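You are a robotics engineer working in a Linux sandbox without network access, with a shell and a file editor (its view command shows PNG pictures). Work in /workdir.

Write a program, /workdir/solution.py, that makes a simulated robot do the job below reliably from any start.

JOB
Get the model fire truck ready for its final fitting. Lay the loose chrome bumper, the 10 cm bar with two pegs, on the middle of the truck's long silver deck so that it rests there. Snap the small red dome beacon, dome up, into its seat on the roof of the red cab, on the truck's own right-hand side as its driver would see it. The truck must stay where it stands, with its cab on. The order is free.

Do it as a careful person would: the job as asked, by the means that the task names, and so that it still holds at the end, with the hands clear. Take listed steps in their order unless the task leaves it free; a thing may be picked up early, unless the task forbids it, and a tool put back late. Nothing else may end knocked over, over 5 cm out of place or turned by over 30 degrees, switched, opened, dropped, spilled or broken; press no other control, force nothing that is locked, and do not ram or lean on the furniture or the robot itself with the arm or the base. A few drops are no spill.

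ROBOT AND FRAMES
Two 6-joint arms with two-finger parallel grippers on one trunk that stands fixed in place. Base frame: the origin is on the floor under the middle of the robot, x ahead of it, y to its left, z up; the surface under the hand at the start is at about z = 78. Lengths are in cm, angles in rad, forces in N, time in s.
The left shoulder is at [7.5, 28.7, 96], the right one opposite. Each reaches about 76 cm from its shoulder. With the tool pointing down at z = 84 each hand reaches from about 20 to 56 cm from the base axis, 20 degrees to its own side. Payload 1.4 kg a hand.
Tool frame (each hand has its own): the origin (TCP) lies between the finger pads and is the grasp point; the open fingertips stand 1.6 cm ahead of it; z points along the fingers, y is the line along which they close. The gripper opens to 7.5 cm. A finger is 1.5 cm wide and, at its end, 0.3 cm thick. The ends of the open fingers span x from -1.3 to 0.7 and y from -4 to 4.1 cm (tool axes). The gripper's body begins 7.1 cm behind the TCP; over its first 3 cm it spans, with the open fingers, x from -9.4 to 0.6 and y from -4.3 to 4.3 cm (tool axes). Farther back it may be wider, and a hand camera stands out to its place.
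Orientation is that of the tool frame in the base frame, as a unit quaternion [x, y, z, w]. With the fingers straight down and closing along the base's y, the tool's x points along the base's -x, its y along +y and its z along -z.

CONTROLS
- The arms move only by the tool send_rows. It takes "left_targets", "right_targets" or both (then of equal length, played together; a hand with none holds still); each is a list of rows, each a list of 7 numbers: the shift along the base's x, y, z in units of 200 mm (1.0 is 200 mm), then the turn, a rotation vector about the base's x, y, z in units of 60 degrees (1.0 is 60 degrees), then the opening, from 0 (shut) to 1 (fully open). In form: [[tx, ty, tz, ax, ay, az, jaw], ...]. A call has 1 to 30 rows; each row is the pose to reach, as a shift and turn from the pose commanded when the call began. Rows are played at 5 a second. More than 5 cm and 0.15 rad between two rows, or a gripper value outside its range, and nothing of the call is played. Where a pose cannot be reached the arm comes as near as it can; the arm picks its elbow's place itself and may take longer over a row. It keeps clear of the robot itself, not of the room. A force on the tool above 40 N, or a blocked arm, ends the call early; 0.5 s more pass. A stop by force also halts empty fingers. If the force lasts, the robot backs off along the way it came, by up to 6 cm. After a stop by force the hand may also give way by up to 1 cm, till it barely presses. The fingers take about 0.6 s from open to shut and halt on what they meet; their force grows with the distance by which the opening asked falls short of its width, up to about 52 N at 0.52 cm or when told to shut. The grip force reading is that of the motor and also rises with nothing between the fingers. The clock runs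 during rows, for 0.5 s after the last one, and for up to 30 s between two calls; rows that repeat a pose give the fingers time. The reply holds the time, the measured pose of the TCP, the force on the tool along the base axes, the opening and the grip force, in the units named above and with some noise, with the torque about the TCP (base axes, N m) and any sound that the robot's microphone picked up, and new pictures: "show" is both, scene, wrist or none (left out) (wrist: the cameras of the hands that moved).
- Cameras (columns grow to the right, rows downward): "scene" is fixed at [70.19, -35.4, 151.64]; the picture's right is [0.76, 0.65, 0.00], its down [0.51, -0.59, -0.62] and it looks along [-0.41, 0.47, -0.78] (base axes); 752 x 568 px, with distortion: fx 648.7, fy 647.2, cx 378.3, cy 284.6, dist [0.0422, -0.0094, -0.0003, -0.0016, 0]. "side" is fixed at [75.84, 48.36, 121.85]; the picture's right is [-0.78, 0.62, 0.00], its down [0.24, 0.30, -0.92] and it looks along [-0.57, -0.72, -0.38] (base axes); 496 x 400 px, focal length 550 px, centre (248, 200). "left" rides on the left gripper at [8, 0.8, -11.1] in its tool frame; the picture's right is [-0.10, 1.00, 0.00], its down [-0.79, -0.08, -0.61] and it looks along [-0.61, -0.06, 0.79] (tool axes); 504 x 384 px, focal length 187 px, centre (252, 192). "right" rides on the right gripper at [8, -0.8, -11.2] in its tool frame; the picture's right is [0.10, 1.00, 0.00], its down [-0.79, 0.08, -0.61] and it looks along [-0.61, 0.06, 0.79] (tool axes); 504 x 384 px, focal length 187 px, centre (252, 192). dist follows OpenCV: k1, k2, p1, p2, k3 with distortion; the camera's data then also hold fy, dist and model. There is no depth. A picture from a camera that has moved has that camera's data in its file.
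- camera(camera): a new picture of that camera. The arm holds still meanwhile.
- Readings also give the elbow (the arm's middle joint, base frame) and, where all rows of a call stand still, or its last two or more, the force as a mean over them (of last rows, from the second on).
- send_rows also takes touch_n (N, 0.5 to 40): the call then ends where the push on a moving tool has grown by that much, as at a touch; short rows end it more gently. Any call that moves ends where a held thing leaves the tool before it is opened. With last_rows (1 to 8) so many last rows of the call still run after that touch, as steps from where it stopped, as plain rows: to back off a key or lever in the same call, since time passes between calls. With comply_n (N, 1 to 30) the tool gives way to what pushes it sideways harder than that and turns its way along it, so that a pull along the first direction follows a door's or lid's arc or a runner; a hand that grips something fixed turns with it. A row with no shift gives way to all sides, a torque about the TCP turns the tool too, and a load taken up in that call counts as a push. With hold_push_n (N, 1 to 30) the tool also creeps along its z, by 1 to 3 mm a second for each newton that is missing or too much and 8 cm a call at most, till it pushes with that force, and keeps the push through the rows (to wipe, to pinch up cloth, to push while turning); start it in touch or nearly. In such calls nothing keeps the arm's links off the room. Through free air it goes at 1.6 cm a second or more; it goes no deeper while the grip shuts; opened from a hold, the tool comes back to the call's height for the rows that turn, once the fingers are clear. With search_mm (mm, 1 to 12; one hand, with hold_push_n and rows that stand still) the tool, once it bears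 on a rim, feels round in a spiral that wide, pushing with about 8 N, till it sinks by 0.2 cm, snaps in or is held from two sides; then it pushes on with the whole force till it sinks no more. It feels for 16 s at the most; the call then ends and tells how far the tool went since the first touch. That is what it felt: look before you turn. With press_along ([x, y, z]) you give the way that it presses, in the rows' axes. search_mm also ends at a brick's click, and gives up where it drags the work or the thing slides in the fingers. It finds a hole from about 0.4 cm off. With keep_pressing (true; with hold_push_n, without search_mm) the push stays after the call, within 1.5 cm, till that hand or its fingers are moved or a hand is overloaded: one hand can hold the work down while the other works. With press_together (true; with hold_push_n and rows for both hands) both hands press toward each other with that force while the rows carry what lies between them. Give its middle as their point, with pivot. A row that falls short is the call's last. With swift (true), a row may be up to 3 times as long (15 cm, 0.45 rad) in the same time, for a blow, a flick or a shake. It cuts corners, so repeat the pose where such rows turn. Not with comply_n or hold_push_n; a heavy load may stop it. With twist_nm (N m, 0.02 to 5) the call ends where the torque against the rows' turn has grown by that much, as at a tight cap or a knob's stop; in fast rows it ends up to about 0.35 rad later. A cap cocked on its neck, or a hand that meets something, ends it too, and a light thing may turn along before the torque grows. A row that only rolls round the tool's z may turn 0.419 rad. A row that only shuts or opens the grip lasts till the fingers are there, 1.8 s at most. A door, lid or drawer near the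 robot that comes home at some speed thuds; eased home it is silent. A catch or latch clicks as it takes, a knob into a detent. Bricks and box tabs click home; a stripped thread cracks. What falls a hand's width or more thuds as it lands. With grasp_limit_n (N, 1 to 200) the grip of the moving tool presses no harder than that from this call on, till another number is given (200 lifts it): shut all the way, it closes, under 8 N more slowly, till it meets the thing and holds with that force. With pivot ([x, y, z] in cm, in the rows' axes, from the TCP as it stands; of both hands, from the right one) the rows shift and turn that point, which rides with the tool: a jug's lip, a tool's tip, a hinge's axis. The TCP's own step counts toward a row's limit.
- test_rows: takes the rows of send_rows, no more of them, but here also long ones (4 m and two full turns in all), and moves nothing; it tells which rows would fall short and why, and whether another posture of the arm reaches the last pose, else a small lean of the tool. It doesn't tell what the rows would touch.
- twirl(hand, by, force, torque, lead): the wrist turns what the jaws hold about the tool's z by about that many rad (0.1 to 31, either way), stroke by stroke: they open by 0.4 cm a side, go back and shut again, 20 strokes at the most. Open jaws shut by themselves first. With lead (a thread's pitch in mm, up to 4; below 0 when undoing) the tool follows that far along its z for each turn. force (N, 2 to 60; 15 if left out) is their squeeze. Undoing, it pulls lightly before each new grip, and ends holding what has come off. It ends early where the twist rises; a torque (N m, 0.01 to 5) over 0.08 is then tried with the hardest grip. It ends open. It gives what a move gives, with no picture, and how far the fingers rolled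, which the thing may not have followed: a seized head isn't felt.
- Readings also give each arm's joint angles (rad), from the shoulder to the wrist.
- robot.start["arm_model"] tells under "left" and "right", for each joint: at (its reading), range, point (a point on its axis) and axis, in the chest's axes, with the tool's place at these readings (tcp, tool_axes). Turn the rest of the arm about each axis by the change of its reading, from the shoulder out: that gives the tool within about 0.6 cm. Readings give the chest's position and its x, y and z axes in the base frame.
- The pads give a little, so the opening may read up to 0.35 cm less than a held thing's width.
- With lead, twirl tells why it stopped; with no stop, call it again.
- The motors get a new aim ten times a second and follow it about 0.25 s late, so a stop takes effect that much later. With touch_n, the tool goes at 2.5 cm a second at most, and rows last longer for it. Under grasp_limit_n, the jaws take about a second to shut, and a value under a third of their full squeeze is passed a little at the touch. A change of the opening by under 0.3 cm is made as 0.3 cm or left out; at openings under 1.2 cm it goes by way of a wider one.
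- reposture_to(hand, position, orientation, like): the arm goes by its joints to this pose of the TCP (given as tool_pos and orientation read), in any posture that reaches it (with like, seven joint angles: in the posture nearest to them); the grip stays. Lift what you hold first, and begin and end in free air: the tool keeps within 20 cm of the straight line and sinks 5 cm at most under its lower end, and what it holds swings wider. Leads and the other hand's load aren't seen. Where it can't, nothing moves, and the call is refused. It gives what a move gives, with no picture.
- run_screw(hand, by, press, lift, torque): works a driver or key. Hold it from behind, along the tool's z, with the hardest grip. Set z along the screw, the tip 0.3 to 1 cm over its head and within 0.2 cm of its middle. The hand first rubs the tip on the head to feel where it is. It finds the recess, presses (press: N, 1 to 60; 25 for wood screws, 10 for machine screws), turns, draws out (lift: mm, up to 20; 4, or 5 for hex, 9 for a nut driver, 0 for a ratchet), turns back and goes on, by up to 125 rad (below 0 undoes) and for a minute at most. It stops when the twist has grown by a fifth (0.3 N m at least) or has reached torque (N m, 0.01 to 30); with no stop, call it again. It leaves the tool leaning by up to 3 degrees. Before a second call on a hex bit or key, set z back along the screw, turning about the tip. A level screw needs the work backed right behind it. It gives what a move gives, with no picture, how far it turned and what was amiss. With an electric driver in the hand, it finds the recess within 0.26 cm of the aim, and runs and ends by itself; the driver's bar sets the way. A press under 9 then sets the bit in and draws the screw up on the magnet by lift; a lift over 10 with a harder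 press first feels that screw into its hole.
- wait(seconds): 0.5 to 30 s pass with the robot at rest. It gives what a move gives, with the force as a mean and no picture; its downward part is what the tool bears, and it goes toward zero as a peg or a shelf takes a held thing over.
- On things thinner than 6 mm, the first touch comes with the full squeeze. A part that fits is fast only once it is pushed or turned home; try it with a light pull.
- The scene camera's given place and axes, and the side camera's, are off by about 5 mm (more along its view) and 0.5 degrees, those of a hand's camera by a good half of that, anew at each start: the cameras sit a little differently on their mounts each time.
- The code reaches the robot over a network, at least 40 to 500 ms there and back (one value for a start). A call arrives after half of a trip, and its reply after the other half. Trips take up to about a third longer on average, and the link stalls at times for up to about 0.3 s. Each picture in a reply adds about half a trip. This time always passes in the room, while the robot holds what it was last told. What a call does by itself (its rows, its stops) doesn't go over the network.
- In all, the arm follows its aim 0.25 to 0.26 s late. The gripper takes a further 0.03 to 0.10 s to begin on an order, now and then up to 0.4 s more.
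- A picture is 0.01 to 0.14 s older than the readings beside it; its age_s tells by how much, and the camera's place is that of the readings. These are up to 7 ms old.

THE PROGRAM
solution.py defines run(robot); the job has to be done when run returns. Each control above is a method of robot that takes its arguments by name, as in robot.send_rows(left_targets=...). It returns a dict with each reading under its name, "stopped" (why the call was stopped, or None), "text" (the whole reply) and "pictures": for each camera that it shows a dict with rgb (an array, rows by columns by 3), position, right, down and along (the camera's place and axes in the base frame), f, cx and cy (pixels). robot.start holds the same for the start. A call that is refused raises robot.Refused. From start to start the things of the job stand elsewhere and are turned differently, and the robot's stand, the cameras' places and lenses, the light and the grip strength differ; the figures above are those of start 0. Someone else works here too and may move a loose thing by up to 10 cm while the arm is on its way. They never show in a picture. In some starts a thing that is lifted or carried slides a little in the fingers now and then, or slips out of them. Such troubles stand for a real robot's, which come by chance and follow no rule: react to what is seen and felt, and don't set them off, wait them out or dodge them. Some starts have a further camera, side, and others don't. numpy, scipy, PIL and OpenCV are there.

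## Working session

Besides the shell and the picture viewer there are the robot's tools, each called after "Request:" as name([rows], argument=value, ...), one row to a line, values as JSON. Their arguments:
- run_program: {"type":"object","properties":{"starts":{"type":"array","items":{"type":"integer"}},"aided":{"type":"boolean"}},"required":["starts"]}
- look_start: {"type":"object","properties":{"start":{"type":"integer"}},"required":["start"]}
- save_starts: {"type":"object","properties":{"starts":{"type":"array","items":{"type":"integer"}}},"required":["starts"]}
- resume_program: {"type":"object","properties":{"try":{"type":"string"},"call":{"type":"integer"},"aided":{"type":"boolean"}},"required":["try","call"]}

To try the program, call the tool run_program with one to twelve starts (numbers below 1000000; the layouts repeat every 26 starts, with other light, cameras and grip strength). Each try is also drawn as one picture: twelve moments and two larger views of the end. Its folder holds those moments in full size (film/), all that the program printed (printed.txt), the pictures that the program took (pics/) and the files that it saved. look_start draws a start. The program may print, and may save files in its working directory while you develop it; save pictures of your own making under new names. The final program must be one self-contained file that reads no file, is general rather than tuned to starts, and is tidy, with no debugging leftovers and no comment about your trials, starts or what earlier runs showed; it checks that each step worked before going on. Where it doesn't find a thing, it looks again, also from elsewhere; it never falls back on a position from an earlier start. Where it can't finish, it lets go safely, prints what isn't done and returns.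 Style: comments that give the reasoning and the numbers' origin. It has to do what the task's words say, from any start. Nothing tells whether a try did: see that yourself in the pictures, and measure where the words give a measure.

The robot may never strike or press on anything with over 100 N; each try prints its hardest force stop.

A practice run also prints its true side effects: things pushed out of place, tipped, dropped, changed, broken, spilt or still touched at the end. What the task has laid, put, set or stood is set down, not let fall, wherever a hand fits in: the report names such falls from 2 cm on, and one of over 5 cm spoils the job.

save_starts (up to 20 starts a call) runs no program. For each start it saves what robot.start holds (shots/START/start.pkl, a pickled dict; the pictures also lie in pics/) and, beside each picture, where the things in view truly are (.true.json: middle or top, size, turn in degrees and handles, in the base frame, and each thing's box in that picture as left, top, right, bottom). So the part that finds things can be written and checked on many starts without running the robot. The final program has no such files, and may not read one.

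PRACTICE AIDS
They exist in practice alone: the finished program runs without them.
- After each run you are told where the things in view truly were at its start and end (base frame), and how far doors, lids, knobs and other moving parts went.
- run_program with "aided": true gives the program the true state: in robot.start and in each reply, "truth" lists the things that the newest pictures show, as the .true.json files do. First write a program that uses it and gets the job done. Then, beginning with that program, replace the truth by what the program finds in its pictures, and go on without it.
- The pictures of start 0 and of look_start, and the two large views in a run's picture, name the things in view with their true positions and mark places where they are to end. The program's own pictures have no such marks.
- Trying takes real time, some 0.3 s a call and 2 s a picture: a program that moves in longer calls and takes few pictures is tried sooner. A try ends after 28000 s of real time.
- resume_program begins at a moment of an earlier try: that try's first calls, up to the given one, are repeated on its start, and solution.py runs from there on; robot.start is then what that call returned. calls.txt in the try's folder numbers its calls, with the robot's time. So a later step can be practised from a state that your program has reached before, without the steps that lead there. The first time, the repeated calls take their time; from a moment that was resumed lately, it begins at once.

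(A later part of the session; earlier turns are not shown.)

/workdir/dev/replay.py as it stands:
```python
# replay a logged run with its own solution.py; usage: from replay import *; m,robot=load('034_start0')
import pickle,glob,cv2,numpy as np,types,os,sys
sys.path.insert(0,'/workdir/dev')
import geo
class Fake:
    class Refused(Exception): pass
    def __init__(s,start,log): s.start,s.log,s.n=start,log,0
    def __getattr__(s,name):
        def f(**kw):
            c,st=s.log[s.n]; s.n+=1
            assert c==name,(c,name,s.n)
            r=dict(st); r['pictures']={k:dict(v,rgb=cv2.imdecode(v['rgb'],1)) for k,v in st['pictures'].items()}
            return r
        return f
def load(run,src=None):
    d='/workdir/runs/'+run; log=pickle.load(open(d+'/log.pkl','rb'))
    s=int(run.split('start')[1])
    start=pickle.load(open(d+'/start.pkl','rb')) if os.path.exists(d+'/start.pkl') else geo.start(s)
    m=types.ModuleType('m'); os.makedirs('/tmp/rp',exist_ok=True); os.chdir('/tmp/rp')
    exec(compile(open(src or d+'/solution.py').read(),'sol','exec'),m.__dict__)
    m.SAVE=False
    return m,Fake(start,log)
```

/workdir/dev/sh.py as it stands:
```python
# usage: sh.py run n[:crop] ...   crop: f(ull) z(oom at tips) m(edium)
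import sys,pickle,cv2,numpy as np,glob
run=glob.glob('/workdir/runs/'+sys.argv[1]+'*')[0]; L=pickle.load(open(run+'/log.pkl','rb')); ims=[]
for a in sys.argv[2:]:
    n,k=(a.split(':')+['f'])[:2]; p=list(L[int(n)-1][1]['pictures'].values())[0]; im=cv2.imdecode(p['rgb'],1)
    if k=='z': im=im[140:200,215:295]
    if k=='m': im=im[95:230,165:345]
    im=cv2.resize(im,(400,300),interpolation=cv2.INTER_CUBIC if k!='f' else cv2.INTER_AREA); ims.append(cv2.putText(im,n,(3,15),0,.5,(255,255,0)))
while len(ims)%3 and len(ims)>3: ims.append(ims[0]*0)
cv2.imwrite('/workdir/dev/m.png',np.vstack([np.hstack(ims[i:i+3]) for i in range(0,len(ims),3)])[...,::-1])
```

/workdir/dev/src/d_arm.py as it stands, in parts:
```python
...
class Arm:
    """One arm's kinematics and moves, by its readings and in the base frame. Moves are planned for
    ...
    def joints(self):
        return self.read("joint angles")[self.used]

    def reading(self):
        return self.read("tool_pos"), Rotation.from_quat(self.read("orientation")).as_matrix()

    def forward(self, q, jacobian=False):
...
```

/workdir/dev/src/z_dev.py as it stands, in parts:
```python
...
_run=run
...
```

```bash
cd /workdir/dev; cat ../runs/034_start7/notes.txt | cut -c1-200 | tail -42; cat > f1.py <<'EOF'
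import pickle,sys,numpy as np
np.set_printoptions(precision=2,suppress=True,linewidth=200)
L=pickle.load(open('/workdir/runs/%s/log.pkl'%sys.argv[1],'rb')); s=sys.argv[4] if len(sys.argv)>4 else 'left'
for n in range(int(sys.argv[2]),int(sys.argv[3])+1):
    c,r=L[n-1]
    if c=='send_rows': print(n,np.array(r[s+'_tool_pos']),np.array(r[s+'_wrist_force']),r[s+'_gripper_width'],r[s+'_grasp_force'],np.array(r[s+'_joint angles'])[[1,3,4]],[l for l in r['text'].split('\n') if l.startswith('heard')])
EOF
python3 f1.py 034_start0 35 41; python3 f1.py 034_start0 64 92; python3 f1.py 033_start5 49 58
```

```text
#4 truck [47.75 15.12  0.  ] -0.05 
#5 seek bumper 0.88 [ 12.  -13.6  78. ] 88.00 bu[ 11.9 -14.5  79.4] t2 y-93
#10 seek beacon ((0.38 [12.3 -2.8 78.8]) (0.11 [18.6 15.5 78.8])) 
#12 lookout <l dp[2.46 0.47 0.03] dR[-1.3  0.4  3.1] be[12.  -2.8 78.6] t0 y-90> True 
#12 plan left (17.50 -55 20 0) [12.2 -2.9 78.8] 
#14 hover ((0.35 [12.1 -2.5 78.8])) 
#17   home_in [ 0.05  0.05 -0.05] 
#18 touch <l dp[2.46 0.47 0.03] dR[-1.3  0.4  3.1] be[12.  -2.8 78.6] t0 y-90> 0.60 0.12 
#20   home_in [-0.08 -0.04  0.06] 
#22   home_in [-0.16 -0.12  0.49] 
#24   home_in [ 0.1  -0.08 -0.17] 
#26   home_in [-0.    0.05 -0.08] 
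#28   home_in [-0.03 -0.02 -0.02] 
#28 before close <l dp[ 2.46  0.47 -0.09] dR[-1.3  0.4  3.1] be[12.  -2.8 78.6] t0 y-90> [ 0.35 -0.    1.45] 
#30 closed <l dp[ 2.46  0.47 -0.09] dR[-1.3  0.4  3.1] be[12.1 -2.8 78.6] t3 y-92> 0.6 
#32 lifted <l dp[ 2.46  0.47 -0.09] dR[-1.3  0.4  3.1] be[11.9 -2.7 81.2] t3 y-92> 0.6 
#32 held [ 0.38 -0.04  1.44] 
#34 over seat True <l dp[2.36 0.54 0.17] dR[-1.3  0.4  3.1] be[ 2.7  0.3 90.9] t4 y-79> 0.6 
#36   seat <l dp[2.37 0.51 0.15] dR[-1.3  0.4  3.1] be[ 3.   0.1 88.2] t2 y-78> 
#36   home_in [-0.14 -0.03  0.16] 
#38   seat <l dp[2.4  0.59 0.16] dR[-1.3  0.4  3.1] be[ 3.   0.1 88.3] t2 y-78> 
#38   home_in [-0.14  0.03  0.  ] 
#40   seat <l dp[2.37 0.6  0.13] dR[-1.3  0.4  3.1] be[ 2.9  0.1 88.2] t2 y-78> 
#40   home_in [0.02 0.1  0.04] 
#42   seat <l dp[2.19 0.56 0.13] dR[-1.3  0.4  3.1] be[ 2.8  0.  87.9] t2 y-79> 
#42 peck 0 [ 0.12  0.2  -0.01] 0.65  0.6 
#44   seat <l dp[2.26 0.57 0.19] dR[-1.3  0.4  3.1] be[ 2.7  0.1 87.9] t2 y-79> 
#44 peck 1 [ 0.15  0.09 -0.06] 0.67  0.6 
#46   seat <l dp[2.16 0.88 0.09] dR[-1.3  0.4  3.1] be[ 3.   0.5 87.9] t2 y-79> 
#46 peck 2 [-0.05 -0.29  0.09] 0.63  0.6 
#48   seat <l dp[2.24 0.84 0.19] dR[-1.3  0.4  3.1] be[ 3.1  0.2 87.8] t2 y-79> 
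#48 peck 3 [-0.18 -0.09  0.02] 0.66  0.6 
#50   seat <l dp[2.24 0.89 0.19] dR[-1.3  0.4  3.1] be[ 2.6  0.3 87.9] t2 y-79> 
#50 peck 4 [ 0.14 -0.23 -0.06] 0.77  0.6 
#52   seat <l dp[2.26 0.9  0.18] dR[-1.3  0.4  3.1] be[ 2.6  0.3 87.7] t2 y-79> 
#52 peck 5 [ 0.2  -0.17  0.12] 0.54 heard: snap 0.6 
#55 released <l dp[2.26 0.9  0.18] dR[-1.3  0.4  3.1] be[ 2.6  0.3 87.7] t0 y-79> 
#56 cpu 6.73 
35 [52.22  2.09 81.79] [-4.5  2.6  0.2] 2.81 0.1 [1.1  0.8  0.94] []
37 [51.93  1.83 81.46] [-7.2  3.8 -1.1] 2.81 0.2 [1.1  0.8  0.93] []
39 [51.94  1.86 79.95] [-1.   1.   0.4] 2.81 0.1 [1.13 0.81 0.91] []
40 [51.83  1.94 80.44] [-3.   1.3  0. ] 2.81 0.0 [1.12 0.81 0.93] []
64 [42.8   4.89 90.04] [-1.3  0.6  0.1] 0.59 52.2 [0.57 1.41 0.85] []
66 [42.6  4.9 89.8] [ 1.3  0.5 -0.8] 0.59 52.0 [0.56 1.42 0.84] []
68 [42.65  4.72 90.13] [1.2 0.2 0.7] 0.59 52.2 [0.57 1.4  0.85] []
70 [42.61  4.67 89.75] [ 4.4 -1.5  3.7] 0.59 52.1 [0.56 1.42 0.83] []
72 [42.59  4.75 89.73] [-4.5  2.7 -0.1] 0.59 51.4 [0.56 1.42 0.83] []
74 [42.66  4.86 89.76] [-3.6  2.1  0.5] 0.59 52.4 [0.56 1.42 0.83] []
76 [42.83  4.63 89.69] [ 2.2 -1.   3.6] 0.59 51.8 [0.58 1.41 0.84] []
78 [42.85  4.99 89.71] [-2.7  2.   0.8] 0.59 52.0 [0.57 1.42 0.83] []
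80 [42.6   4.8  89.75] [-0.2  0.3  1.5] 0.59 51.8 [0.56 1.42 0.83] []
82 [43.12  4.65 89.58] [ 0.6 -1.3  0.7] 0.59 52.5 [0.58 1.4  0.83] []
84 [42.42  5.12 89.8 ] [ 2.5 -0.5  4.8] 0.59 52.3 [0.56 1.43 0.84] []
86 [42.57  4.68 89.74] [-0.7  2.3  2.3] 0.59 51.7 [0.57 1.42 0.84] []
88 [43.19  4.97 89.57] [-2.   2.1  0.1] 0.59 51.8 [0.58 1.4  0.83] []
90 [42.39  5.07 89.78] [ 0.2 -0.5  2.4] 0.59 52.0 [0.56 1.43 0.84] []
92 [43.08  4.41 89.6 ] [ 5.4 -1.7  2.2] 0.59 51.9 [0.58 1.4  0.83] []
49 [42.49 15.91 89.76] [-2.3  1.  -0.4] 0.74 54.0 [0.63 1.31 1.17] []
51 [42.66 15.7  90.1 ] [ 1.1  0.5 -1. ] 0.74 53.9 [0.64 1.29 1.18] []
53 [42.59 15.74 89.28] [-5.9  2.3 -0.9] 0.74 53.6 [0.64 1.32 1.15] []
55 [42.73 15.78 89.26] [-3.5  1.6 -0.1] 0.74 54.0 [0.65 1.31 1.16] []
57 [42.5  15.88 89.13] [-2.3  1.5 -1.2] 0.74 54.2 [0.64 1.32 1.15] ['heard: snap']
```

```bash
cd /workdir/runs; ls 034_start0/film 034_start7/film; python3 -c "
import cv2,glob
for f in sorted(glob.glob('034_start0/film/*.png'))[:3]: print(f,cv2.imread(f).shape)"; cat 034_start0/calls.txt | sed -n '55,66p' | cut -c1-150
```

```text
034_start0/film:
00_0s.png
01_15s.png
02_26s.png
03_45s.png
04_60s.png
05_80s.png
06_92s.png
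07_111s.png
08_135s.png
09_162s.png
10_182s.png
11_212s.png

034_start7/film:
00_0s.png
01_6s.png
02_13s.png
03_15s.png
04_21s.png
05_33s.png
06_38s.png
07_49s.png
08_56s.png
09_62s.png
10_74s.png
11_78s.png
034_start0/film/00_0s.png (400, 640, 3)
034_start0/film/01_15s.png (400, 640, 3)
034_start0/film/02_26s.png (400, 640, 3)
55 94.7 s camera
56 97.2 s send_rows
57 97.3 s camera
58 98.7 s send_rows
59 98.8 s camera
60 100.5 s send_rows
61 100.7 s camera
62 103.6 s send_rows
63 103.7 s camera
64 106.2 s send_rows
65 106.3 s camera
66 108.8 s send_rows
```

```bash
cd /workdir/runs; cat 034_start1/notes.txt | cut -c1-190; cat 034_start1/printed.txt;  cat 034_start17/notes.txt | cut -c1-190; cat 034_start17/printed.txt
```

```text
#3 truck [45.28  9.96  0.  ] 0.26 
#4 seek bumper 0.73 [ 10.42 -19.35  78.  ] 9.00 bu[ 11.3 -19.2  79.2] t0 y9
#6 lookout <r dp[-0.06  0.46  0.83] dR[-1.3 -2.8  4.8] be[12.  -2.8 78.6] t0 y-90> True 
#6 lookout bumper 0.30 ([ 10.42 -21.35  78.  ] 0.03) bu[ 11.3 -19.2  79.2] t0 y9
#6 plan right (32.07 99.00 30 0) 
#8 sight bumper 0.52 ([ 10.73 -18.4   78.  ] 0.15) bu[ 11.3 -19.2  79.2] t0 y9
#9   track bumper ([ 10.78 -18.33  78.  ] 0.15) bu[ 11.3 -19.2  79.2] t0 y9
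#11   track bumper None bu[ 11.3 -19.2  79.2] t0 y9
#11   home_in [-0.43 -0.19 -1.45] 
#13   track bumper None bu[ 10.7 -19.3  79.2] t0 y11
#13   home_in [0.71 0.18 0.68] 
#15   track bumper ([ 10.37 -17.54  78.  ] 0.14) bu[ 11.2 -19.2  79.2] t0 y9
#15   home_in [-0.98  0.52 -0.46] 
#17   track bumper ([ 10.55 -17.98  78.  ] 0.14) bu[ 11.7 -18.9  79.2] t0 y8
#17   home_in [ 0.49 -0.03  0.27] 
#19   track bumper None bu[ 11.5 -18.9  79.2] t0 y8
#19   home_in [-0.38 -0.22 -0.43] 
#21   track bumper None bu[ 12.3 -18.6  79.2] t0 y8
#21   home_in [-0.2  -0.23 -0.1 ] 
#22 touch <r dp[-0.06  0.46  0.83] dR[-1.3 -2.8  4.8] be[12.  -2.8 78.6] t0 y-90> 0.60 1.67 
#24   track bumper None bu[ 13.  -18.3  79.2] t0 y7
#24   home_in [0.73 0.07 0.75] 
#26   track bumper None bu[ 13.  -18.3  79.2] t0 y7
#26   home_in [-0.31  0.03  0.06] 
#28   track bumper None bu[ 13.  -18.2  79.2] t0 y7
#28   home_in [0.87 0.28 0.74] 
#30   track bumper None bu[ 13.1 -18.1  79.2] t0 y3
#30   home_in [-1.48 -0.43 -2.27] 
#32   track bumper None bu[ 12.7 -18.1  79.2] t0 y4
#32   home_in [0.82 0.15 1.26] 
#34   track bumper None bu[ 12.7 -18.1  79.2] t0 y4
#34   home_in [-0.05  0.1  -0.14] 
#35 closed 0.0 [ 0.29 -0.    2.19] -1.00 
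#37 lifted bumper 0.0 bu[ 12.8 -18.1  79.2] t0 y4
#43 seek beacon ((0.30 [12.1 -2.8 78.8]) (0.09 [18.2 15.4 78.8])) 
#47 lookout <l dp[ 0.26  0.84 -0.22] dR[1.6 2.3 0.4] be[12.  -2.8 78.6] t0 y-90> True 
#47 plan left (17.50 -55 20 0) [12.1 -2.8 78.8] 
#49 hover ((0.31 [12.3 -2.6 78.8])) 
#52   home_in [ 0.36 -0.24  0.68] 
#54   home_in [ 0.14 -0.33 -0.22] 
#56   home_in [-0.14 -0.12  0.17] 
#57 touch <l dp[ 0.26  0.84 -0.22] dR[1.6 2.3 0.4] be[12.  -2.8 78.6] t0 y-90> 0.60 0.42 
#59   home_in [-0.22  0.29 -0.25] 
#61   home_in [-0.26  0.35 -0.36] 
#63   home_in [ 0.09  0.24 -0.04] 
#65   home_in [0.09 0.02 0.53] 
#67   home_in [ 0.05 -0.17  0.04] 
#69   home_in [ 0.01 -0.25 -0.1 ] 
#71   home_in [-0.2  -0.08 -0.28] 
#73   home_in [ 0.08 -0.11  0.24] 
#75   home_in [-0.09  0.03 -0.34] 
#77   home_in [0.02 0.02 0.15] 
#79   home_in [-0.22  0.13 -0.26] 
#81   home_in [0.24 0.   0.55] 
#83   home_in [ 0.07  0.1  -0.16] 
#85   home_in [0.26 0.02 0.55] 
#87   home_in [-0.29  0.09 -0.9 ] 
#89   home_in [0.09 0.01 0.59] 
#91   home_in [-0.11 -0.06 -0.59] 
#93   home_in [ 0.04 -0.06  0.09] 
#95   home_in [ 0.08 -0.06  0.01] 
#95 before close <l dp[ 0.26  0.84 -0.65] dR[1.6 2.3 0.4] be[12.  -2.8 78.6] t0 y-90> [0.25 0.   1.44] 
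#97 closed <l dp[ 0.26  0.84 -0.65] dR[1.6 2.3 0.4] be[12.4 -2.8 78.5] t92 y-87> 0.0 
#99 lifted <l dp[ 0.26  0.84 -0.65] dR[1.6 2.3 0.4] be[12.5 -2.8 78.4] t100 y-84> 0.0 
#105 cpu 5.65 
NOT DONE lay_bumper the bumper is not in the fingers
NOT DONE seat_beacon the beacon is not in the fingers
#3 truck [49.81 15.11  0.  ] 0.24 
#4 seek bumper 0.75 [ 13.79 -27.31  78.  ] 173.00 bu[ 12.8 -27.1  79.2] t0 y173
#6 lookout <r dp[0. 0. 0.] dR[0. 0. 0.] be[12.  -2.8 78.6] t0 y-90> False 
#8 lookout <r dp[-0.19  0.25 -0.06] dR[ 1.7  0.9 -4.8] be[12.  -2.8 78.6] t0 y-90> True 
#8 lookout bumper 0.65 ([ 13.79 -27.31  78.  ] 3.02) bu[ 12.8 -27.1  79.2] t0 y173
#8 plan right (67.18 83.02 20 -15) 
#10 sight bumper 0.53 ([ 14.14 -26.78  78.  ] 3.00) bu[ 12.8 -27.1  79.2] t0 y173
#11   track bumper ([ 14.15 -26.77  78.  ] 3.01) bu[ 12.8 -27.1  79.2] t0 y173
#13   track bumper ([ 14.07 -26.65  78.  ] 3.01) bu[ 12.8 -27.1  79.2] t0 y173
#13   home_in [-0.16  0.03 -0.31] 
#14 touch <r dp[-0.19  0.25 -0.06] dR[ 1.7  0.9 -4.8] be[12.  -2.8 78.6] t0 y-90> 0.60 0.31 
#16   track bumper ([ 13.94 -26.79  78.  ] 3.01) bu[ 12.8 -27.1  79.2] t0 y173
#16   home_in [-0.16 -0.25 -0.07] 
#18   track bumper ([ 13.97 -26.94  78.  ] 3.00) bu[ 12.8 -27.1  79.2] t0 y173
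#18   home_in [-0.01 -0.23 -0.04] 
#19 closed 0.7 [0.48 0.   2.  ] 1.00 
#21 lifted bumper 0.64 bu[ 14.1 -27.1  84.9] t48 y173
#27 seek beacon () 
#28 seek beacon ((0.36 [12.3 -2.5 78.8])) 
#31 lookout <l dp[-0.04  0.86 -0.08] dR[-0.7  1.  -2.1] be[12.  -2.8 78.6] t0 y-90> True 
#31 plan left (27.50 -55 30 0) [12.3 -2.5 78.8] 
#33 hover ((0.31 [11.9 -2.5 78.8])) 
#36   home_in [ 0.05 -0.18 -0.32] 
#37 touch <l dp[-0.04  0.86 -0.08] dR[-0.7  1.  -2.1] be[12.  -2.8 78.6] t0 y-90> 0.60 0.18 
#39   home_in [-0.11  0.16  0.16] 
#41   home_in [-0.14  0.1   0.49] 
#43   home_in [-0.04  0.03  0.15] 
#45   home_in [ 0.09 -0.02 -0.16] 
#47   home_in [-0.12  0.06 -0.27] 
#49   home_in [0.25 0.1  0.43] 
#51   home_in [-0.14 -0.02 -0.38] 
#53   home_in [-0.01 -0.07 -0.11] 
#55   home_in [ 0.13 -0.03  0.37] 
#57   home_in [-0.11  0.05 -0.42] 
#59   home_in [-0.04  0.02 -0.06] 
#59 before close <l dp[-0.04  0.86 -0.25] dR[-0.7  1.  -2.1] be[12.  -2.8 78.6] t0 y-90> [ 0.47 -0.    1.46] 
#61 closed <l dp[-0.04  0.86 -0.25] dR[-0.7  1.  -2.1] be[12.2 -4.  78.5] t120 y161> 0.0 
#63 lifted <l dp[-0.04  0.86 -0.25] dR[-0.7  1.  -2.1] be[12.  -4.  78.5] t104 y141> 0.0 
#69 cpu 5.58 
NOT DONE lay_bumper the bumper is not in the fingers
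NOT DONE seat_beacon the beacon is not in the fingers
```

```bash
cd /workdir/dev; python3 sh.py 034_start1 6 8 11:m 15:m 95:z 97:z; cp m.png m1.png; python3 sh.py 034_start17 10:m 18:m 21:m 33 59:z 61:z; python3 -c "
import cv2,numpy as np
cv2.imwrite('m.png',np.vstack([cv2.imread('m1.png'),cv2.imread('m.png')]))"; python3 f1.py 034_start1 7 34 right;  python3 f1.py 034_start1 74 96 left
```

```text
7 [ 56.22 -10.55  82.61] [-7.5 -1.4  0.9] 2.83 0.1 [1.29 0.4  1.36] []
10 [56.58 -9.41 82.03] [-6.  -2.4  1.6] 2.83 0.0 [1.34 0.33 1.36] []
12 [55.52 -9.75 79.91] [-0.8 -0.5 -0.9] 2.83 0.1 [1.36 0.37 1.36] []
14 [56.72 -9.33 81.03] [-1.  -0.6  0.4] 2.83 0.0 [1.37 0.31 1.35] []
16 [55.5  -9.21 80.31] [-8.8 -3.3 -0.2] 2.83 0.0 [1.34 0.4  1.33] []
18 [56.32 -9.03 80.99] [3.6 1.5 0.1] 2.83 0.2 [1.34 0.37 1.32] []
20 [56.15 -9.02 80.65] [ 4.6  1.7 -0.4] 2.83 0.1 [1.34 0.38 1.32] []
22 [56.33 -8.77 80.53] [4.9 0.3 4.9] 2.81 0.0 [1.32 0.43 1.28] []
23 [55.28 -9.31 80.01] [-0.6 -0.3  1.3] 2.83 0.3 [1.38 0.33 1.38] []
25 [56.26 -9.28 80.66] [ 2.6  0.3 -0.9] 2.83 0.0 [1.37 0.32 1.36] []
27 [55.14 -9.51 80.04] [-2.4 -0.3 -0.4] 2.81 0.1 [1.37 0.34 1.38] []
29 [57.34 -8.84 83.06] [-4.  -1.6  1.9] 2.83 0.1 [1.33 0.3  1.34] []
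31 [55.2  -9.39 79.51] [-1.6 -1.   0.6] 2.83 0.1 [1.39 0.32 1.39] []
33 [56.01 -9.34 80.86] [-0.2  0.   0.2] 2.83 0.1 [1.36 0.33 1.36] []
74 [56.95  6.66 81.24] [0.4 1.2 1.1] 1.61 0.1 [1.15 0.73 0.91] []
76 [56.8   6.72 80.76] [-4.8  2.5 -0.4] 1.61 0.1 [1.15 0.73 0.91] []
78 [57.07  6.7  81.16] [-2.4  0.2  0.2] 1.61 0.1 [1.15 0.72 0.91] []
80 [56.59  6.75 80.36] [ 3.9 -0.1 -0.4] 1.61 0.0 [1.15 0.75 0.9 ] []
82 [56.84  6.78 81.07] [ 1.4 -1.4  1.2] 1.61 0.1 [1.15 0.73 0.92] []
84 [56.62  6.87 80.36] [-1.   0.3 -0.8] 1.61 0.2 [1.16 0.74 0.9 ] []
86 [57.19  6.72 81.8 ] [ 0.1  0.7 -0.4] 1.61 0.1 [1.15 0.71 0.93] []
88 [56.82  6.93 80.32] [ 3.9 -1.5 -0.6] 1.61 0.1 [1.15 0.75 0.89] []
90 [56.97  6.94 81.49] [-6.5  2.9 -0.5] 1.61 0.0 [1.14 0.73 0.92] []
92 [56.8   6.82 80.82] [-5.7  3.  -0.4] 1.61 0.1 [1.16 0.71 0.93] []
94 [56.84  6.91 80.89] [ 5.3 -1.9  0.5] 1.61 0.0 [1.15 0.74 0.91] []
96 [57.09  6.85 81.27] [ 0.2 -1.3  1.2] 0.0 40.5 [1.14 0.74 0.9 ] []Traceback (most recent call last):
  File "/workdir/dev/sh.py", line 5, in <module>
    n,k=(a.split(':')+['f'])[:2]; p=list(L[int(n)-1][1]['pictures'].values())[0]; im=cv2.imdecode(p['rgb'],1)
                                    ~~~~~~~~~~~~~~~~~~~~~~~~~~~~~~~~~~~~~~~~~^^^
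IndexError: list index out of range
```

View /workdir/dev/m.png

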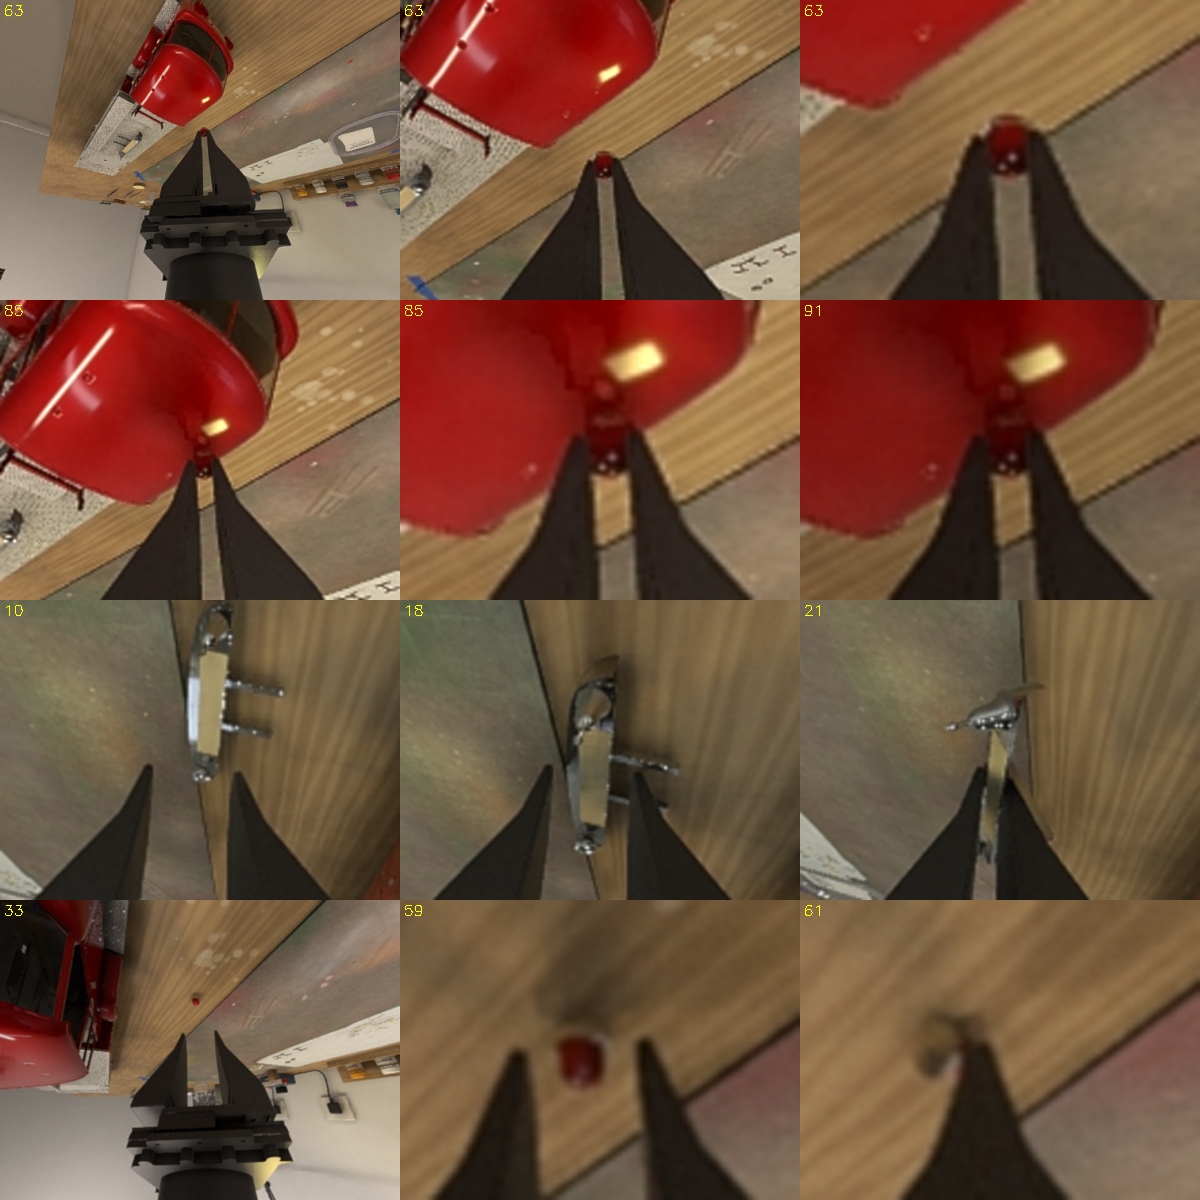

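```bash
cd /workdir/dev; cat > r3.py <<'EOF'
from replay import *
m,robot=load(sys.argv[1])
si=m.Arm.slide_in
def f(self,aim,*a,**k):
    q0=self.joints(); h=si(self,aim,*a,**k); q=self.joints()
    print(robot.n,self.side[0],'q2 %.2f'%q[2],'from',((q0-aim)*1e3).round().astype(int),'miss',((q-aim)*1e3).round().astype(int),self.reading()[0]-self.forward(aim)[0],'t',self.link.state['time_s'])
    return h
m.Arm.slide_in=f
try: m._run(robot)
except Exception as e: print('END',repr(e))
EOF
python3 r3.py 034_start1 | grep -v heard | head -40;  python3 r3.py 034_start17 | grep -v heard | head -40
```

```text
10 r q2 0.33 from [-18 -40  -2  40   0 -13] miss [ -1   7 -74  38  -5   1] [0.47 0.24 1.53] t 26.8
12 r q2 0.37 from [  0  -8 -91  46  -5  10] miss [  0  13 -50  46  -7   3] [-0.22  0.06  0.64] t 29.7
14 r q2 0.31 from [  1  13 -28  52  -7  -6] miss [  1  21 -86  43  -5   2] [0.39 0.33 1.17] t 32.8
16 r q2 0.40 from [ -11   24 -107   35   -5    1] miss [ -2  -7 -16  21  -9   1] [0.   0.02 0.84] t 35.6
18 r q2 0.37 from [ 0 -9 -3 27 -9 -2] miss [  0  -9 -29  15  -5   0] [0.41 0.22 1.29] t 38.7
20 r q2 0.38 from [  2  -9 -42  10  -5   7] miss [  0  -6 -36  10 -10   0] [0.57 0.42 1.31] t 41.7
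22 r q2 0.43 from [  2 -48 -50  43 -10  11] miss [  0 -70   5  -2 -31   2] [0.94 0.87 3.67] t 44.7
23 r q2 0.33 from [  0 -25  12 -41 -31  -4] miss [  0  36 -97  65 -16   3] [-0.13  0.32  0.68] t 47.5
25 r q2 0.32 from [  3  38 -75  69 -16  -4] miss [  1  31 -85  43  -9   2] [0.24 0.29 0.68] t 50.6
27 r q2 0.34 from [ -1  35 -92  37  -9   3] miss [  1  33 -64  60  -7   6] [-0.62  0.04  0.02] t 53.7
29 r q2 0.30 from [  0  32 -37  70  -8  -6] miss [  0  -3 -83  31  -6   8] [0.86 0.46 2.4 ] t 56.8
31 r q2 0.32 from [   0  -16 -130   25   -4   30] miss [  -2   40 -107   69  -18   -3] [-0.02  0.29  0.76] t 59.7
33 r q2 0.33 from [  0  47 -81  69 -19 -14] miss [  0  14 -69  44  -7   2] [0.11 0.21 1.03] t 62.8
NOT DONE lay_bumper the bumper is not in the fingers
51 l q2 0.73 from [ -4 -42 -20  45  -1  -2] miss [ -4 -12  50 -25 -15  -5] [-0.44  0.24 -0.71] t 97.9
53 l q2 0.70 from [ -5 -13  71 -31 -15  -7] miss [ -5 -15  43 -13 -10  -2] [-0.43  0.31 -0.39] t 101.0
55 l q2 0.70 from [ -9 -24  52  -8 -11  -5] miss [ -7 -13  47 -20 -12  -5] [-0.38  0.38 -0.59] t 104.1
57 l q2 0.72 from [ -7 -52  31  20 -12  -4] miss [ -5 -35  52 -19 -16  -2] [-0.28  0.21  0.43] t 107.0
58 l q2 0.73 from [ -5  -9  61 -45 -16  -3] miss [ -4 -33  75 -29 -11  -2] [-0.64  0.37 -0.36] t 109.6
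60 l q2 0.73 from [ -1 -29  61 -29 -10   1] miss [ -2 -29  59 -27 -11  -2] [-0.39  0.16 -0.03] t 112.5
62 l q2 0.72 from [  1 -25  42 -25 -10   2] miss [ -1 -15  30  -4 -12  -2] [-0.45  0.05 -0.04] t 115.4
64 l q2 0.73 from [  1 -15  30  -4 -12   0] miss [ -3  -6  37 -18 -12  -5] [-0.42  0.13 -0.59] t 118.3
66 l q2 0.74 from [ -2  -1  42 -25 -12  -5] miss [ -2 -19  58 -27 -10  -3] [-0.52  0.18 -0.56] t 121.4
68 l q2 0.74 from [ -2 -19  58 -27 -10  -3] miss [ -3 -22  60 -24 -12  -3] [-0.55  0.3  -0.42] t 124.7
70 l q2 0.73 from [ -7 -26  64 -21 -13  -6] miss [ -6 -23  51 -22 -10  -3] [-0.34  0.27 -0.16] t 128.0
72 l q2 0.76 from [ -8 -23  44 -19 -10  -5] miss [ -6 -28  70 -33 -11  -5] [-0.47  0.44 -0.44] t 131.1
74 l q2 0.73 from [ -6 -28  73 -35 -11  -5] miss [ -4 -23  44 -16 -11  -1] [-0.29  0.26  0.03] t 134.4
76 l q2 0.73 from [ -5 -25  38 -12 -11  -1] miss [ -5 -19  41 -16 -11  -3] [-0.36  0.29 -0.17] t 137.5
78 l q2 0.72 from [ -4 -18  42 -17 -11  -3] miss [ -4 -18  32 -13  -8  -5] [-0.1   0.26  0.17] t 141.0
80 l q2 0.75 from [ -4 -16  20 -11  -8  -4] miss [ -4 -16  49 -25 -11  -4] [-0.39  0.2  -0.42] t 144.3
82 l q2 0.73 from [ -2 -13  61 -32 -11  -3] miss [ -4 -17  39 -15 -11  -1] [-0.34  0.23 -0.17] t 147.8
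84 l q2 0.74 from [ -3 -19  39 -13 -11   0] miss [ -3 -14  56 -25 -15  -3] [-0.6   0.27 -0.81] t 151.1
86 l q2 0.71 from [ -2 -11  68 -32 -14  -2] miss [ -4 -18  30  -9 -10  -2] [-0.24  0.1   0.17] t 154.5
88 l q2 0.75 from [ -4 -24  13   2 -10  -2] miss [ -5 -18  56 -31 -14  -4] [-0.36  0.24 -0.55] t 157.8
90 l q2 0.73 from [ -4 -11  63 -39 -14  -4] miss [ -4 -22  41 -15 -10  -6] [-0.29  0.24  0.12] t 161.3
92 l q2 0.71 from [ -6 -29  34  -7 -10  -7] miss [ -3 -10  18   2 -10   0] [-0.36  0.18 -0.05] t 164.6
94 l q2 0.74 from [ -3 -10  20   1 -10   0] miss [ -5 -24  48 -18 -12  -5] [-0.34  0.29 -0.02] t 168.1
NOT DONE seat_beacon the beacon is not in the fingers
12 r q2 0.51 from [ -6 -67  17  58  -1  -4] miss [ -3  10 -32  20  -4   5] [0.13 0.04 0.37] t 26.9
14 r q2 0.53 from [ -3 -33 -44  60  -4   6] miss [ -1  -9 -28  23  -4   6] [0.24 0.13 1.28] t 29.6
15 r q2 0.54 from [ -1   6 -25   9  -4   6] miss [ -1  -3 -11   9  -9   2] [0.03 0.19 0.44] t 32.2
17 r q2 0.56 from [  2   1 -19   7  -8   5] miss [ 0 -6 -3  4 -7  5] [0.04 0.23 0.47] t 35.0
NOT DONE lay_bumper the bumper is not in the fingers
35 l q2 0.69 from [ -2 -36 -24  40   0   2] miss [  0   0 -10  10  -6   0] [-0.02 -0.01  0.3 ] t 67.5
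37 l q2 0.70 from [  0 -49 -26  58  -6   3] miss [ -2 -12 -16  20 -11   0] [ 0.09 -0.12  1.09] t 70.3
38 l q2 0.71 from [ -2  11 -10  -2 -11  -1] miss [ 0 -1 -5  3 -6 -1] [-0.01 -0.01  0.15] t 72.8
40 l q2 0.70 from [ 0 -1 -5  3 -6 -1] miss [ -2  11 -13   5  -7  -1] [ 0.05  0.03 -0.18] t 76.2
42 l q2 0.70 from [ -1  22 -18  -3  -7   0] miss [ -1  13 -17   7  -6  -2] [ 0.02  0.03 -0.26] t 79.5
44 l q2 0.71 from [ -1  16 -18   4  -5  -2] miss [-1  4 -7 10 -1  2] [-0.12  0.04 -0.07] t 82.7
46 l q2 0.69 from [-1  2 -5 12 -2  2] miss [ -1  14 -33  24  -4   0] [ 0.06 -0.01  0.11] t 85.9
48 l q2 0.71 from [  0  13 -40  27  -3   1] miss [  0  12 -12   9  -8  -1] [-0.12 -0.03 -0.36] t 89.1
50 l q2 0.71 from [ 2 13 -1  4 -8  0] miss [ 0  4 -8  4 -5  0] [ 0.05 -0.02  0.08] t 92.5
52 l q2 0.71 from [ -1   2 -15   8  -5   0] miss [ -1   4 -12   8  -5   2] [-0.01 -0.02  0.13] t 95.6
54 l q2 0.72 from [ -1   3 -12   9  -5   2] miss [ 1  8 -5  4 -5 -2] [-0.13  0.02 -0.3 ] t 98.8
56 l q2 0.71 from [ 1 10  2  0 -5 -3] miss [-1  1 -8  7 -5 -1] [ 0.02 -0.01  0.18] t 102.1
58 l q2 0.70 from [ -1  -2 -15  12  -5   0] miss [ -3   5 -19  17  -5  -2] [0.01 0.07 0.17] t 105.3
NOT DONE seat_beacon the beacon is not in the fingers
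```

```bash
cd /workdir/dev; cat > f2.py <<'EOF'
import pickle,sys,numpy as np
np.set_printoptions(precision=2,suppress=True,linewidth=200)
for run,s,a,b in (('034_start1','left',94,97),('034_start17','left',58,61),('034_start0','left',56,59),('034_start7','left',27,30),('033_start5','left',41,44),('034_start1','right',33,35)):
    L=pickle.load(open('/workdir/runs/%s/log.pkl'%run,'rb')); print(run)
    for n in range(a,b+1):
        c,r=L[n-1]
        print(n,c,r['time_s'],np.array(r[s+'_tool_pos']),np.array(r[s+'_wrist_force']),r[s+'_gripper_width'],(np.array(r[s+'_joint angles'])*1000).astype(int))
print(r['text'])
EOF
python3 f2.py; ls /workdir/dev /workdir/runs
```

```text
034_start1
94 send_rows 168.1 [56.84  6.91 80.89] [ 5.3 -1.9  0.5] 1.61 [ 408 1148    0  740  908 1379 -520]
95 camera 168.1 [56.84  6.91 80.89] [ 5.3 -1.9  0.5] 1.61 [ 408 1148    0  740  908 1379 -520]
96 send_rows 169.9 [57.09  6.85 81.27] [ 0.2 -1.3  1.2] 0.0 [ 408 1143    0  738  902 1382 -518]
97 camera 169.9 [57.09  6.85 81.27] [ 0.2 -1.3  1.2] 0.0 [ 408 1143    0  738  902 1382 -518]
034_start17
58 send_rows 105.3 [61.51 12.26 80.55] [-5.5  1.5 -0.7] 1.59 [ 265 1185    0  703  827 1272 -599]
59 camera 105.3 [61.51 12.26 80.55] [-5.5  1.5 -0.7] 1.59 [ 265 1185    0  703  827 1272 -599]
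60 send_rows 107.0 [61.68 12.12 80.91] [-3.4  1.3  0.6] 0.0 [ 267 1185    0  693  829 1269 -599]
61 camera 107.0 [61.68 12.12 80.91] [-3.4  1.3  0.6] 0.0 [ 267 1185    0  693  829 1269 -599]
034_start0
56 send_rows 97.2 [51.81  2.2  80.57] [-5.4  3.1 -0.4] 1.59 [ 529 1110    0  819  923 1431 -318]
57 camera 97.2 [51.81  2.2  80.57] [-5.4  3.1 -0.4] 1.59 [ 529 1110    0  819  923 1431 -318]
58 send_rows 98.7 [51.84  2.19 80.62] [-6.8  3.   0. ] 0.59 [ 527 1110    0  817  923 1431 -318]
59 camera 98.7 [51.84  2.19 80.62] [-6.8  3.   0. ] 0.59 [ 527 1110    0  817  923 1431 -318]
034_start7
27 send_rows 40.8 [57.22 12.04 80.37] [ 1.6 -0.8  0.2] 1.56 [ 326 1147    0  752  974 1372 -663]
28 camera 40.8 [57.22 12.04 80.37] [ 1.6 -0.8  0.2] 1.56 [ 326 1147    0  752  974 1372 -663]
29 send_rows 42.0 [57.22 12.05 80.37] [-1.4  0.1 -0.6] 0.6 [ 325 1147    0  752  976 1372 -663]
30 camera 42.0 [57.22 12.05 80.37] [-1.4  0.1 -0.6] 0.6 [ 325 1147    0  752  976 1372 -663]
033_start5
41 send_rows 67.8 [52.3  12.38 80.31] [0.  0.1 0.3] 1.63 [  414  1218     0   614  1316  1497 -1004]
42 camera 67.8 [52.3  12.38 80.31] [0.  0.1 0.3] 1.63 [  414  1218     0   614  1316  1497 -1004]
43 send_rows 69.3 [52.29 12.43 80.06] [ 3.5 -1.7  0. ] 0.74 [  414  1211     0   639  1297  1497 -1004]
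44 camera 69.3 [52.29 12.43 80.06] [ 3.5 -1.7  0. ] 0.74 [  414  1211     0   639  1297  1497 -1004]
034_start1
33 send_rows 62.8 [56.01 -9.34 80.86] [-0.2  0.   0.2] 2.83 [  291  1358     0   333  1361  1000 -1319]
34 camera 62.8 [56.01 -9.34 80.86] [-0.2  0.   0.2] 2.83 [  291  1358     0   333  1361  1000 -1319]
35 send_rows 65.2 [56.01 -9.3  81.05] [-4.1 -1.3  1.1] 0.0 [  291  1328     0   389  1332   998 -1321]
time_s: 65.2
left_tool_pos: [22.88, 39.14, 100.11]
left_orientation: [-0.214, 0.977, 0.004, -0.001]
left_wrist_force: [1.7, 0.6, 0.9]
left_mean force: [1.19, 0.34, 0.22]
left_moment: [0.0, 0.03, 0.01]
left_gripper_width: 7.49
left_grasp_force: 0.0
left_joint angles: [-0.478, -0.136, 0.0, 1.869, 1.408, 1.58, -0.047]
left_elbow: [4.6, 29.3, 122.2]
right_tool_pos: [56.01, -9.3, 81.05]
right_orientation: [0.701, -0.654, -0.224, -0.178]
right_wrist_force: [-4.1, -1.3, 1.1]
right_mean force: [-7.11, -1.74, 0.11]
right_moment: [0.04, -0.02, -0.02]
right_gripper_width: 0.0
right_grasp_force: 38.3
right_joint angles: [0.291, 1.328, 0.0, 0.389, 1.332, 0.998, -1.321]
right_elbow: [32.5, -22.0, 102.4]
right joints allow a turn about the tool's z of: [0.0, -0.698]
chest position: [0.0, -0.01, 95.99]
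chest axes: [[1.0, 0.0, 0.0], [0.0, 1.0, 0.0], [0.0, 0.0, 1.0]]
/workdir/dev:
__pycache__
a.txt
b.txt
cams2_005_start0_left.pkl
cams2_015_start5_left.pkl
cams2_030_start5_left.pkl
cams2_032_start9_left.pkl
cams2_032_start9_right.pkl
cams_004_start0.pkl
cams_005_start0.pkl
core.py
core_old.py
crop.py
e1.py
e10.py
e11.py
e12.py
e13.py
e14.py
e15.py
e16.py
e2.py
e3.py
e4.py
e5.py
e6.py
e7.py
e8.py
e9.py
f1.py
f2.py
ft.pkl
g1.py
geo.py
hs.pkl
kin.py
lg.py
lg2.py
list.py
m.png
m1.png
mk.sh
mont.py
o0.png
o1.png
o1.py
o2.png
o2.py
o3.py
o4.py
o5.py
o6.py
o7.py
o8.py
ortho.pkl
ortho2.pkl
p1.py
poses.py
r1.py
r2.py
r3.py
replay.py
roof.pkl
sh.py
src
t1.py
t2.py
t3.py
t4.py
t5.py
t6.py
t7.py
t8.py
t9.py
xlib.py
zoom.py

/workdir/runs:
003_start8
004_start0
005_start0
006_start1
007_start5
008_start5
009_start5
010_start5
011_start5
012_start5
013_start5
014_start5
015_start5
016_start5
017_start5
018_start5
019_start5
020_start5
021_start5
022_start5
023_start5
024_start5
025_start5
026_start5
027_start5
028_start5
029_start5
030_start5
031_start5
032_start9
033_start5
034_start0
034_start1
034_start17
034_start7
```

```bash
cd /workdir; cat > solution.py <<'EOF'
import numpy as np
np.set_printoptions(precision=2,suppress=True,linewidth=200)
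def run(robot):
    o=open('notes.txt','w')
    def show(tag,r): print(tag,r['time_s'],np.array(r['left_tool_pos']),np.array(r['left_wrist_force']),(np.array(r['left_joint angles'])*1000).round().astype(int),file=o,flush=True)
    z=[0,0,0,0,0,0,2.8/7.5]
    show('start',robot.start)
    for k in range(4): show('wait',robot.wait(seconds=1.0))
    for k in range(10): show('row1',robot.send_rows(left_targets=[z]))
    for k in range(3): show('wait',robot.wait(seconds=1.0))
    for k in range(6): show('row8',robot.send_rows(left_targets=[z]*8))
    for k in range(4): show('right',robot.send_rows(right_targets=[z]*2))
    for k in range(6): show('touch',robot.send_rows(left_targets=[z]*2,touch_n=30))
    for k in range(6): show('jaw',robot.send_rows(left_targets=[z[:6]+[0.3+0.1*(k%2)]]))
EOF
```

```text
(no output)
```

Request:
resume_program(try="034_start1", call=55)

```text
start 1: the program ran to its end; ended at 160 s after 39 calls; force stops 0; side effects: none; picture: runs/035_start1/film.png
truly, at the start (base frame, cm): chrome bumper middle [56.3, -9.4, 79.2], turned 9.0 degrees; truck deck top [45.2, -8.8, 83.8], turned -90.0 degrees; truck cab middle [45.0, 9.8, 83.8], turned -90.0 degrees; front left wheel middle [40.8, 7.5, 80.1], turned to -0.0 degrees (shut 0.0, open 360.0); rear left wheel middle [41.5, -20.4, 80.1], turned to -0.0 degrees (shut 0.0, open 360.0); boom rest middle [45.0, 2.3, 85.1], turned -90.0 degrees; model fire truck middle [44.9, -7.9, 82.1], turned -90.0 degrees; front right wheel middle [49.2, 7.5, 80.1], turned to -0.0 degrees (shut 0.0, open 360.0); rear right wheel middle [48.4, -20.4, 80.1], turned to -0.0 degrees (shut 0.0, open 360.0); roof beacon middle [57.0, 7.0, 78.6], turned -90.0 degrees
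truly, at the end (base frame, cm): chrome bumper middle [57.8, -8.3, 79.2], turned 4.0 degrees; truck deck top [45.2, -8.8, 83.8], turned -90.0 degrees; truck cab middle [45.0, 9.8, 83.8], turned -90.0 degrees; roof beacon middle [57.0, 7.0, 78.6], turned -90.0 degrees; front right wheel middle [49.2, 7.5, 80.1], turned to -0.0 degrees (shut 0.0, open 360.0); boom rest middle [45.0, 2.3, 85.1], turned -90.0 degrees; front left wheel middle [40.8, 7.5, 80.1], turned to -0.0 degrees (shut 0.0, open 360.0); model fire truck middle [44.9, -7.9, 82.1], turned -90.0 degrees; rear right wheel middle [48.4, -20.4, 80.1], turned to -0.0 degrees (shut 0.0, open 360.0); rear left wheel middle [41.5, -20.4, 80.1], turned to -0.0 degrees (shut 0.0, open 360.0); paper towel middle [93.3, 4.6, 78.3], its own corners [[82.6, 17.6, 78.3], [83.6, -9.1, 78.7], [104.0, -9.0, 78.3], [103.1, 18.5, 78.3]], 100% lying open; tub lid middle [89.8, 25.5, 78.6], turned -90.0 degrees; paper towel middle [95.3, 5.6, 78.4], its own corners [[85.8, 19.3, 78.4], [84.3, -7.7, 78.4], [104.7, -8.6, 78.4], [106.0, 19.7, 78.3]], 100% lying open
truly, parts that move: front left wheel turns from 0 (shut) to 360 (open) degrees: -0 at the start, -0 to -0 on the way, -0 at the end; rear left wheel turns from 0 (shut) to 360 (open) degrees: -0 at the start, -0 to -0 on the way, -0 at the end; front right wheel turns from 0 (shut) to 360 (open) degrees: -0 at the start, -0 to -0 on the way, -0 at the end; rear right wheel turns from 0 (shut) to 360 (open) degrees: -0 at the start, -0 to -0 on the way, -0 at the end; boom turns from 0 (shut) to 45 (open) degrees: 0 at the start, 0 to 0 on the way, 0 at the end
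```

```bash
cd /workdir; cat runs/035_start1/notes.txt
```

```text
start 104.1 [57.29  6.45 81.77] [-11.6   4.2  -0.7] [ 412 1154    0  698  922 1381 -513]
wait 105.9 [57.3   6.38 81.8 ] [ 0.5  0.4 -0.1] [ 414 1154    0  696  923 1382 -511]
wait 107.7 [57.3   6.38 81.8 ] [ 0.7  0.5 -1.3] [ 414 1154    0  696  923 1382 -511]
wait 109.5 [57.3   6.38 81.81] [0.5 0.1 0.4] [ 414 1154    0  696  923 1382 -511]
wait 111.3 [57.3   6.37 81.81] [ 0.4 -0.3  0.1] [ 414 1154    0  696  923 1382 -511]
row1 112.3 [57.3   6.37 81.82] [-0.3 -0.1 -0.8] [ 414 1152    0  696  923 1382 -511]
row1 113.3 [57.3   6.37 81.82] [-0.4 -0.3 -0.6] [ 414 1152    0  696  923 1382 -511]
row1 114.3 [57.3   6.37 81.82] [-0.2 -0.4 -0.7] [ 414 1152    0  696  923 1382 -511]
row1 115.3 [57.3   6.37 81.82] [ 1.2  0.2 -0.5] [ 414 1152    0  696  923 1382 -511]
row1 116.3 [57.3   6.37 81.83] [ 0.4 -0.3 -0.1] [ 414 1152    0  696  923 1382 -511]
row1 117.3 [57.31  6.36 81.83] [ 0.1  0.  -1.1] [ 414 1152    0  696  923 1382 -511]
row1 118.4 [57.31  6.36 81.83] [0.2 0.  0.2] [ 414 1152    0  696  923 1382 -511]
row1 119.4 [57.31  6.36 81.83] [ 1.1  0.2 -1.2] [ 414 1152    0  696  923 1382 -511]
row1 120.4 [57.31  6.36 81.84] [ 0.7 -0.1 -0.3] [ 414 1152    0  696  923 1382 -511]
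row1 121.4 [57.31  6.36 81.84] [ 0.8  0.5 -0.9] [ 414 1152    0  696  923 1382 -511]
wait 123.2 [57.31  6.36 81.84] [ 0.7  0.4 -0.2] [ 414 1152    0  696  923 1382 -511]
wait 125.0 [57.31  6.36 81.85] [ 0.6  0.5 -0.6] [ 414 1152    0  696  923 1382 -511]
wait 126.8 [57.31  6.35 81.85] [ 0.6  0.4 -0.5] [ 414 1152    0  696  923 1382 -511]
row8 129.2 [57.29  6.33 81.88] [-0.9  0.1 -0.3] [ 414 1152    0  696  923 1382 -511]
row8 131.6 [57.29  6.33 81.88] [1.6 0.1 0.2] [ 414 1152    0  696  923 1382 -511]
row8 134.0 [57.29  6.33 81.89] [ 0.5 -0.3  0.5] [ 414 1152    0  696  923 1382 -511]
row8 136.4 [57.3   6.32 81.89] [ 0.   0.3 -1.1] [ 414 1152    0  696  923 1382 -511]
row8 138.8 [57.3   6.32 81.9 ] [ 0.2  0.1 -0.4] [ 414 1152    0  696  923 1382 -511]
row8 141.2 [57.3   6.32 81.9 ] [0.8 0.2 0.2] [ 414 1152    0  696  923 1382 -511]
right 142.5 [57.3   6.32 81.9 ] [ 1.  -0.7 -1. ] [ 414 1152    0  696  923 1382 -511]
right 143.7 [57.3   6.32 81.91] [ 0.6 -0.1 -0.2] [ 414 1152    0  696  923 1382 -511]
right 144.9 [57.3   6.32 81.91] [ 0.7 -0.3 -1.2] [ 414 1152    0  696  923 1382 -511]
right 146.1 [57.3   6.31 81.91] [ 0.6  0.1 -0.1] [ 414 1152    0  696  923 1382 -511]
touch 147.3 [57.3   6.31 81.91] [ 0.4  0.6 -0.1] [ 414 1152    0  696  923 1382 -511]
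touch 148.5 [57.3   6.31 81.91] [ 0.4 -0.8 -0.1] [ 414 1152    0  696  923 1382 -511]
touch 149.7 [57.3   6.31 81.92] [ 0.1  0.1 -0.3] [ 414 1152    0  696  923 1382 -511]
touch 150.9 [57.3   6.31 81.92] [ 0.5  0.1 -0.5] [ 414 1152    0  696  923 1382 -511]
touch 152.1 [57.3   6.31 81.92] [-0.1  0.2  0.4] [ 414 1152    0  696  923 1382 -511]
touch 153.3 [57.3   6.31 81.92] [ 0.2  0.  -0.5] [ 414 1152    0  696  923 1382 -511]
jaw 154.6 [57.1   6.39 81.64] [-11.6   6.1  -0.6] [ 415 1152    0  707  922 1382 -511]
jaw 155.6 [57.25  6.36 81.61] [ 6.3 -2.7 -1.1] [ 414 1154    0  707  915 1382 -511]
jaw 156.8 [57.22  6.33 81.6 ] [ 3.8  0.3 -1. ] [ 415 1152    0  709  913 1382 -511]
jaw 157.8 [57.22  6.29 81.57] [-4.1  2.1 -0.8] [ 415 1152    0  709  913 1382 -511]
jaw 158.8 [57.22  6.28 81.58] [-2.6  1.  -0.5] [ 415 1152    0  707  913 1382 -511]
jaw 159.9 [57.21  6.27 81.58] [-3.2  1.7 -0.2] [ 415 1152    0  707  913 1382 -511]
```

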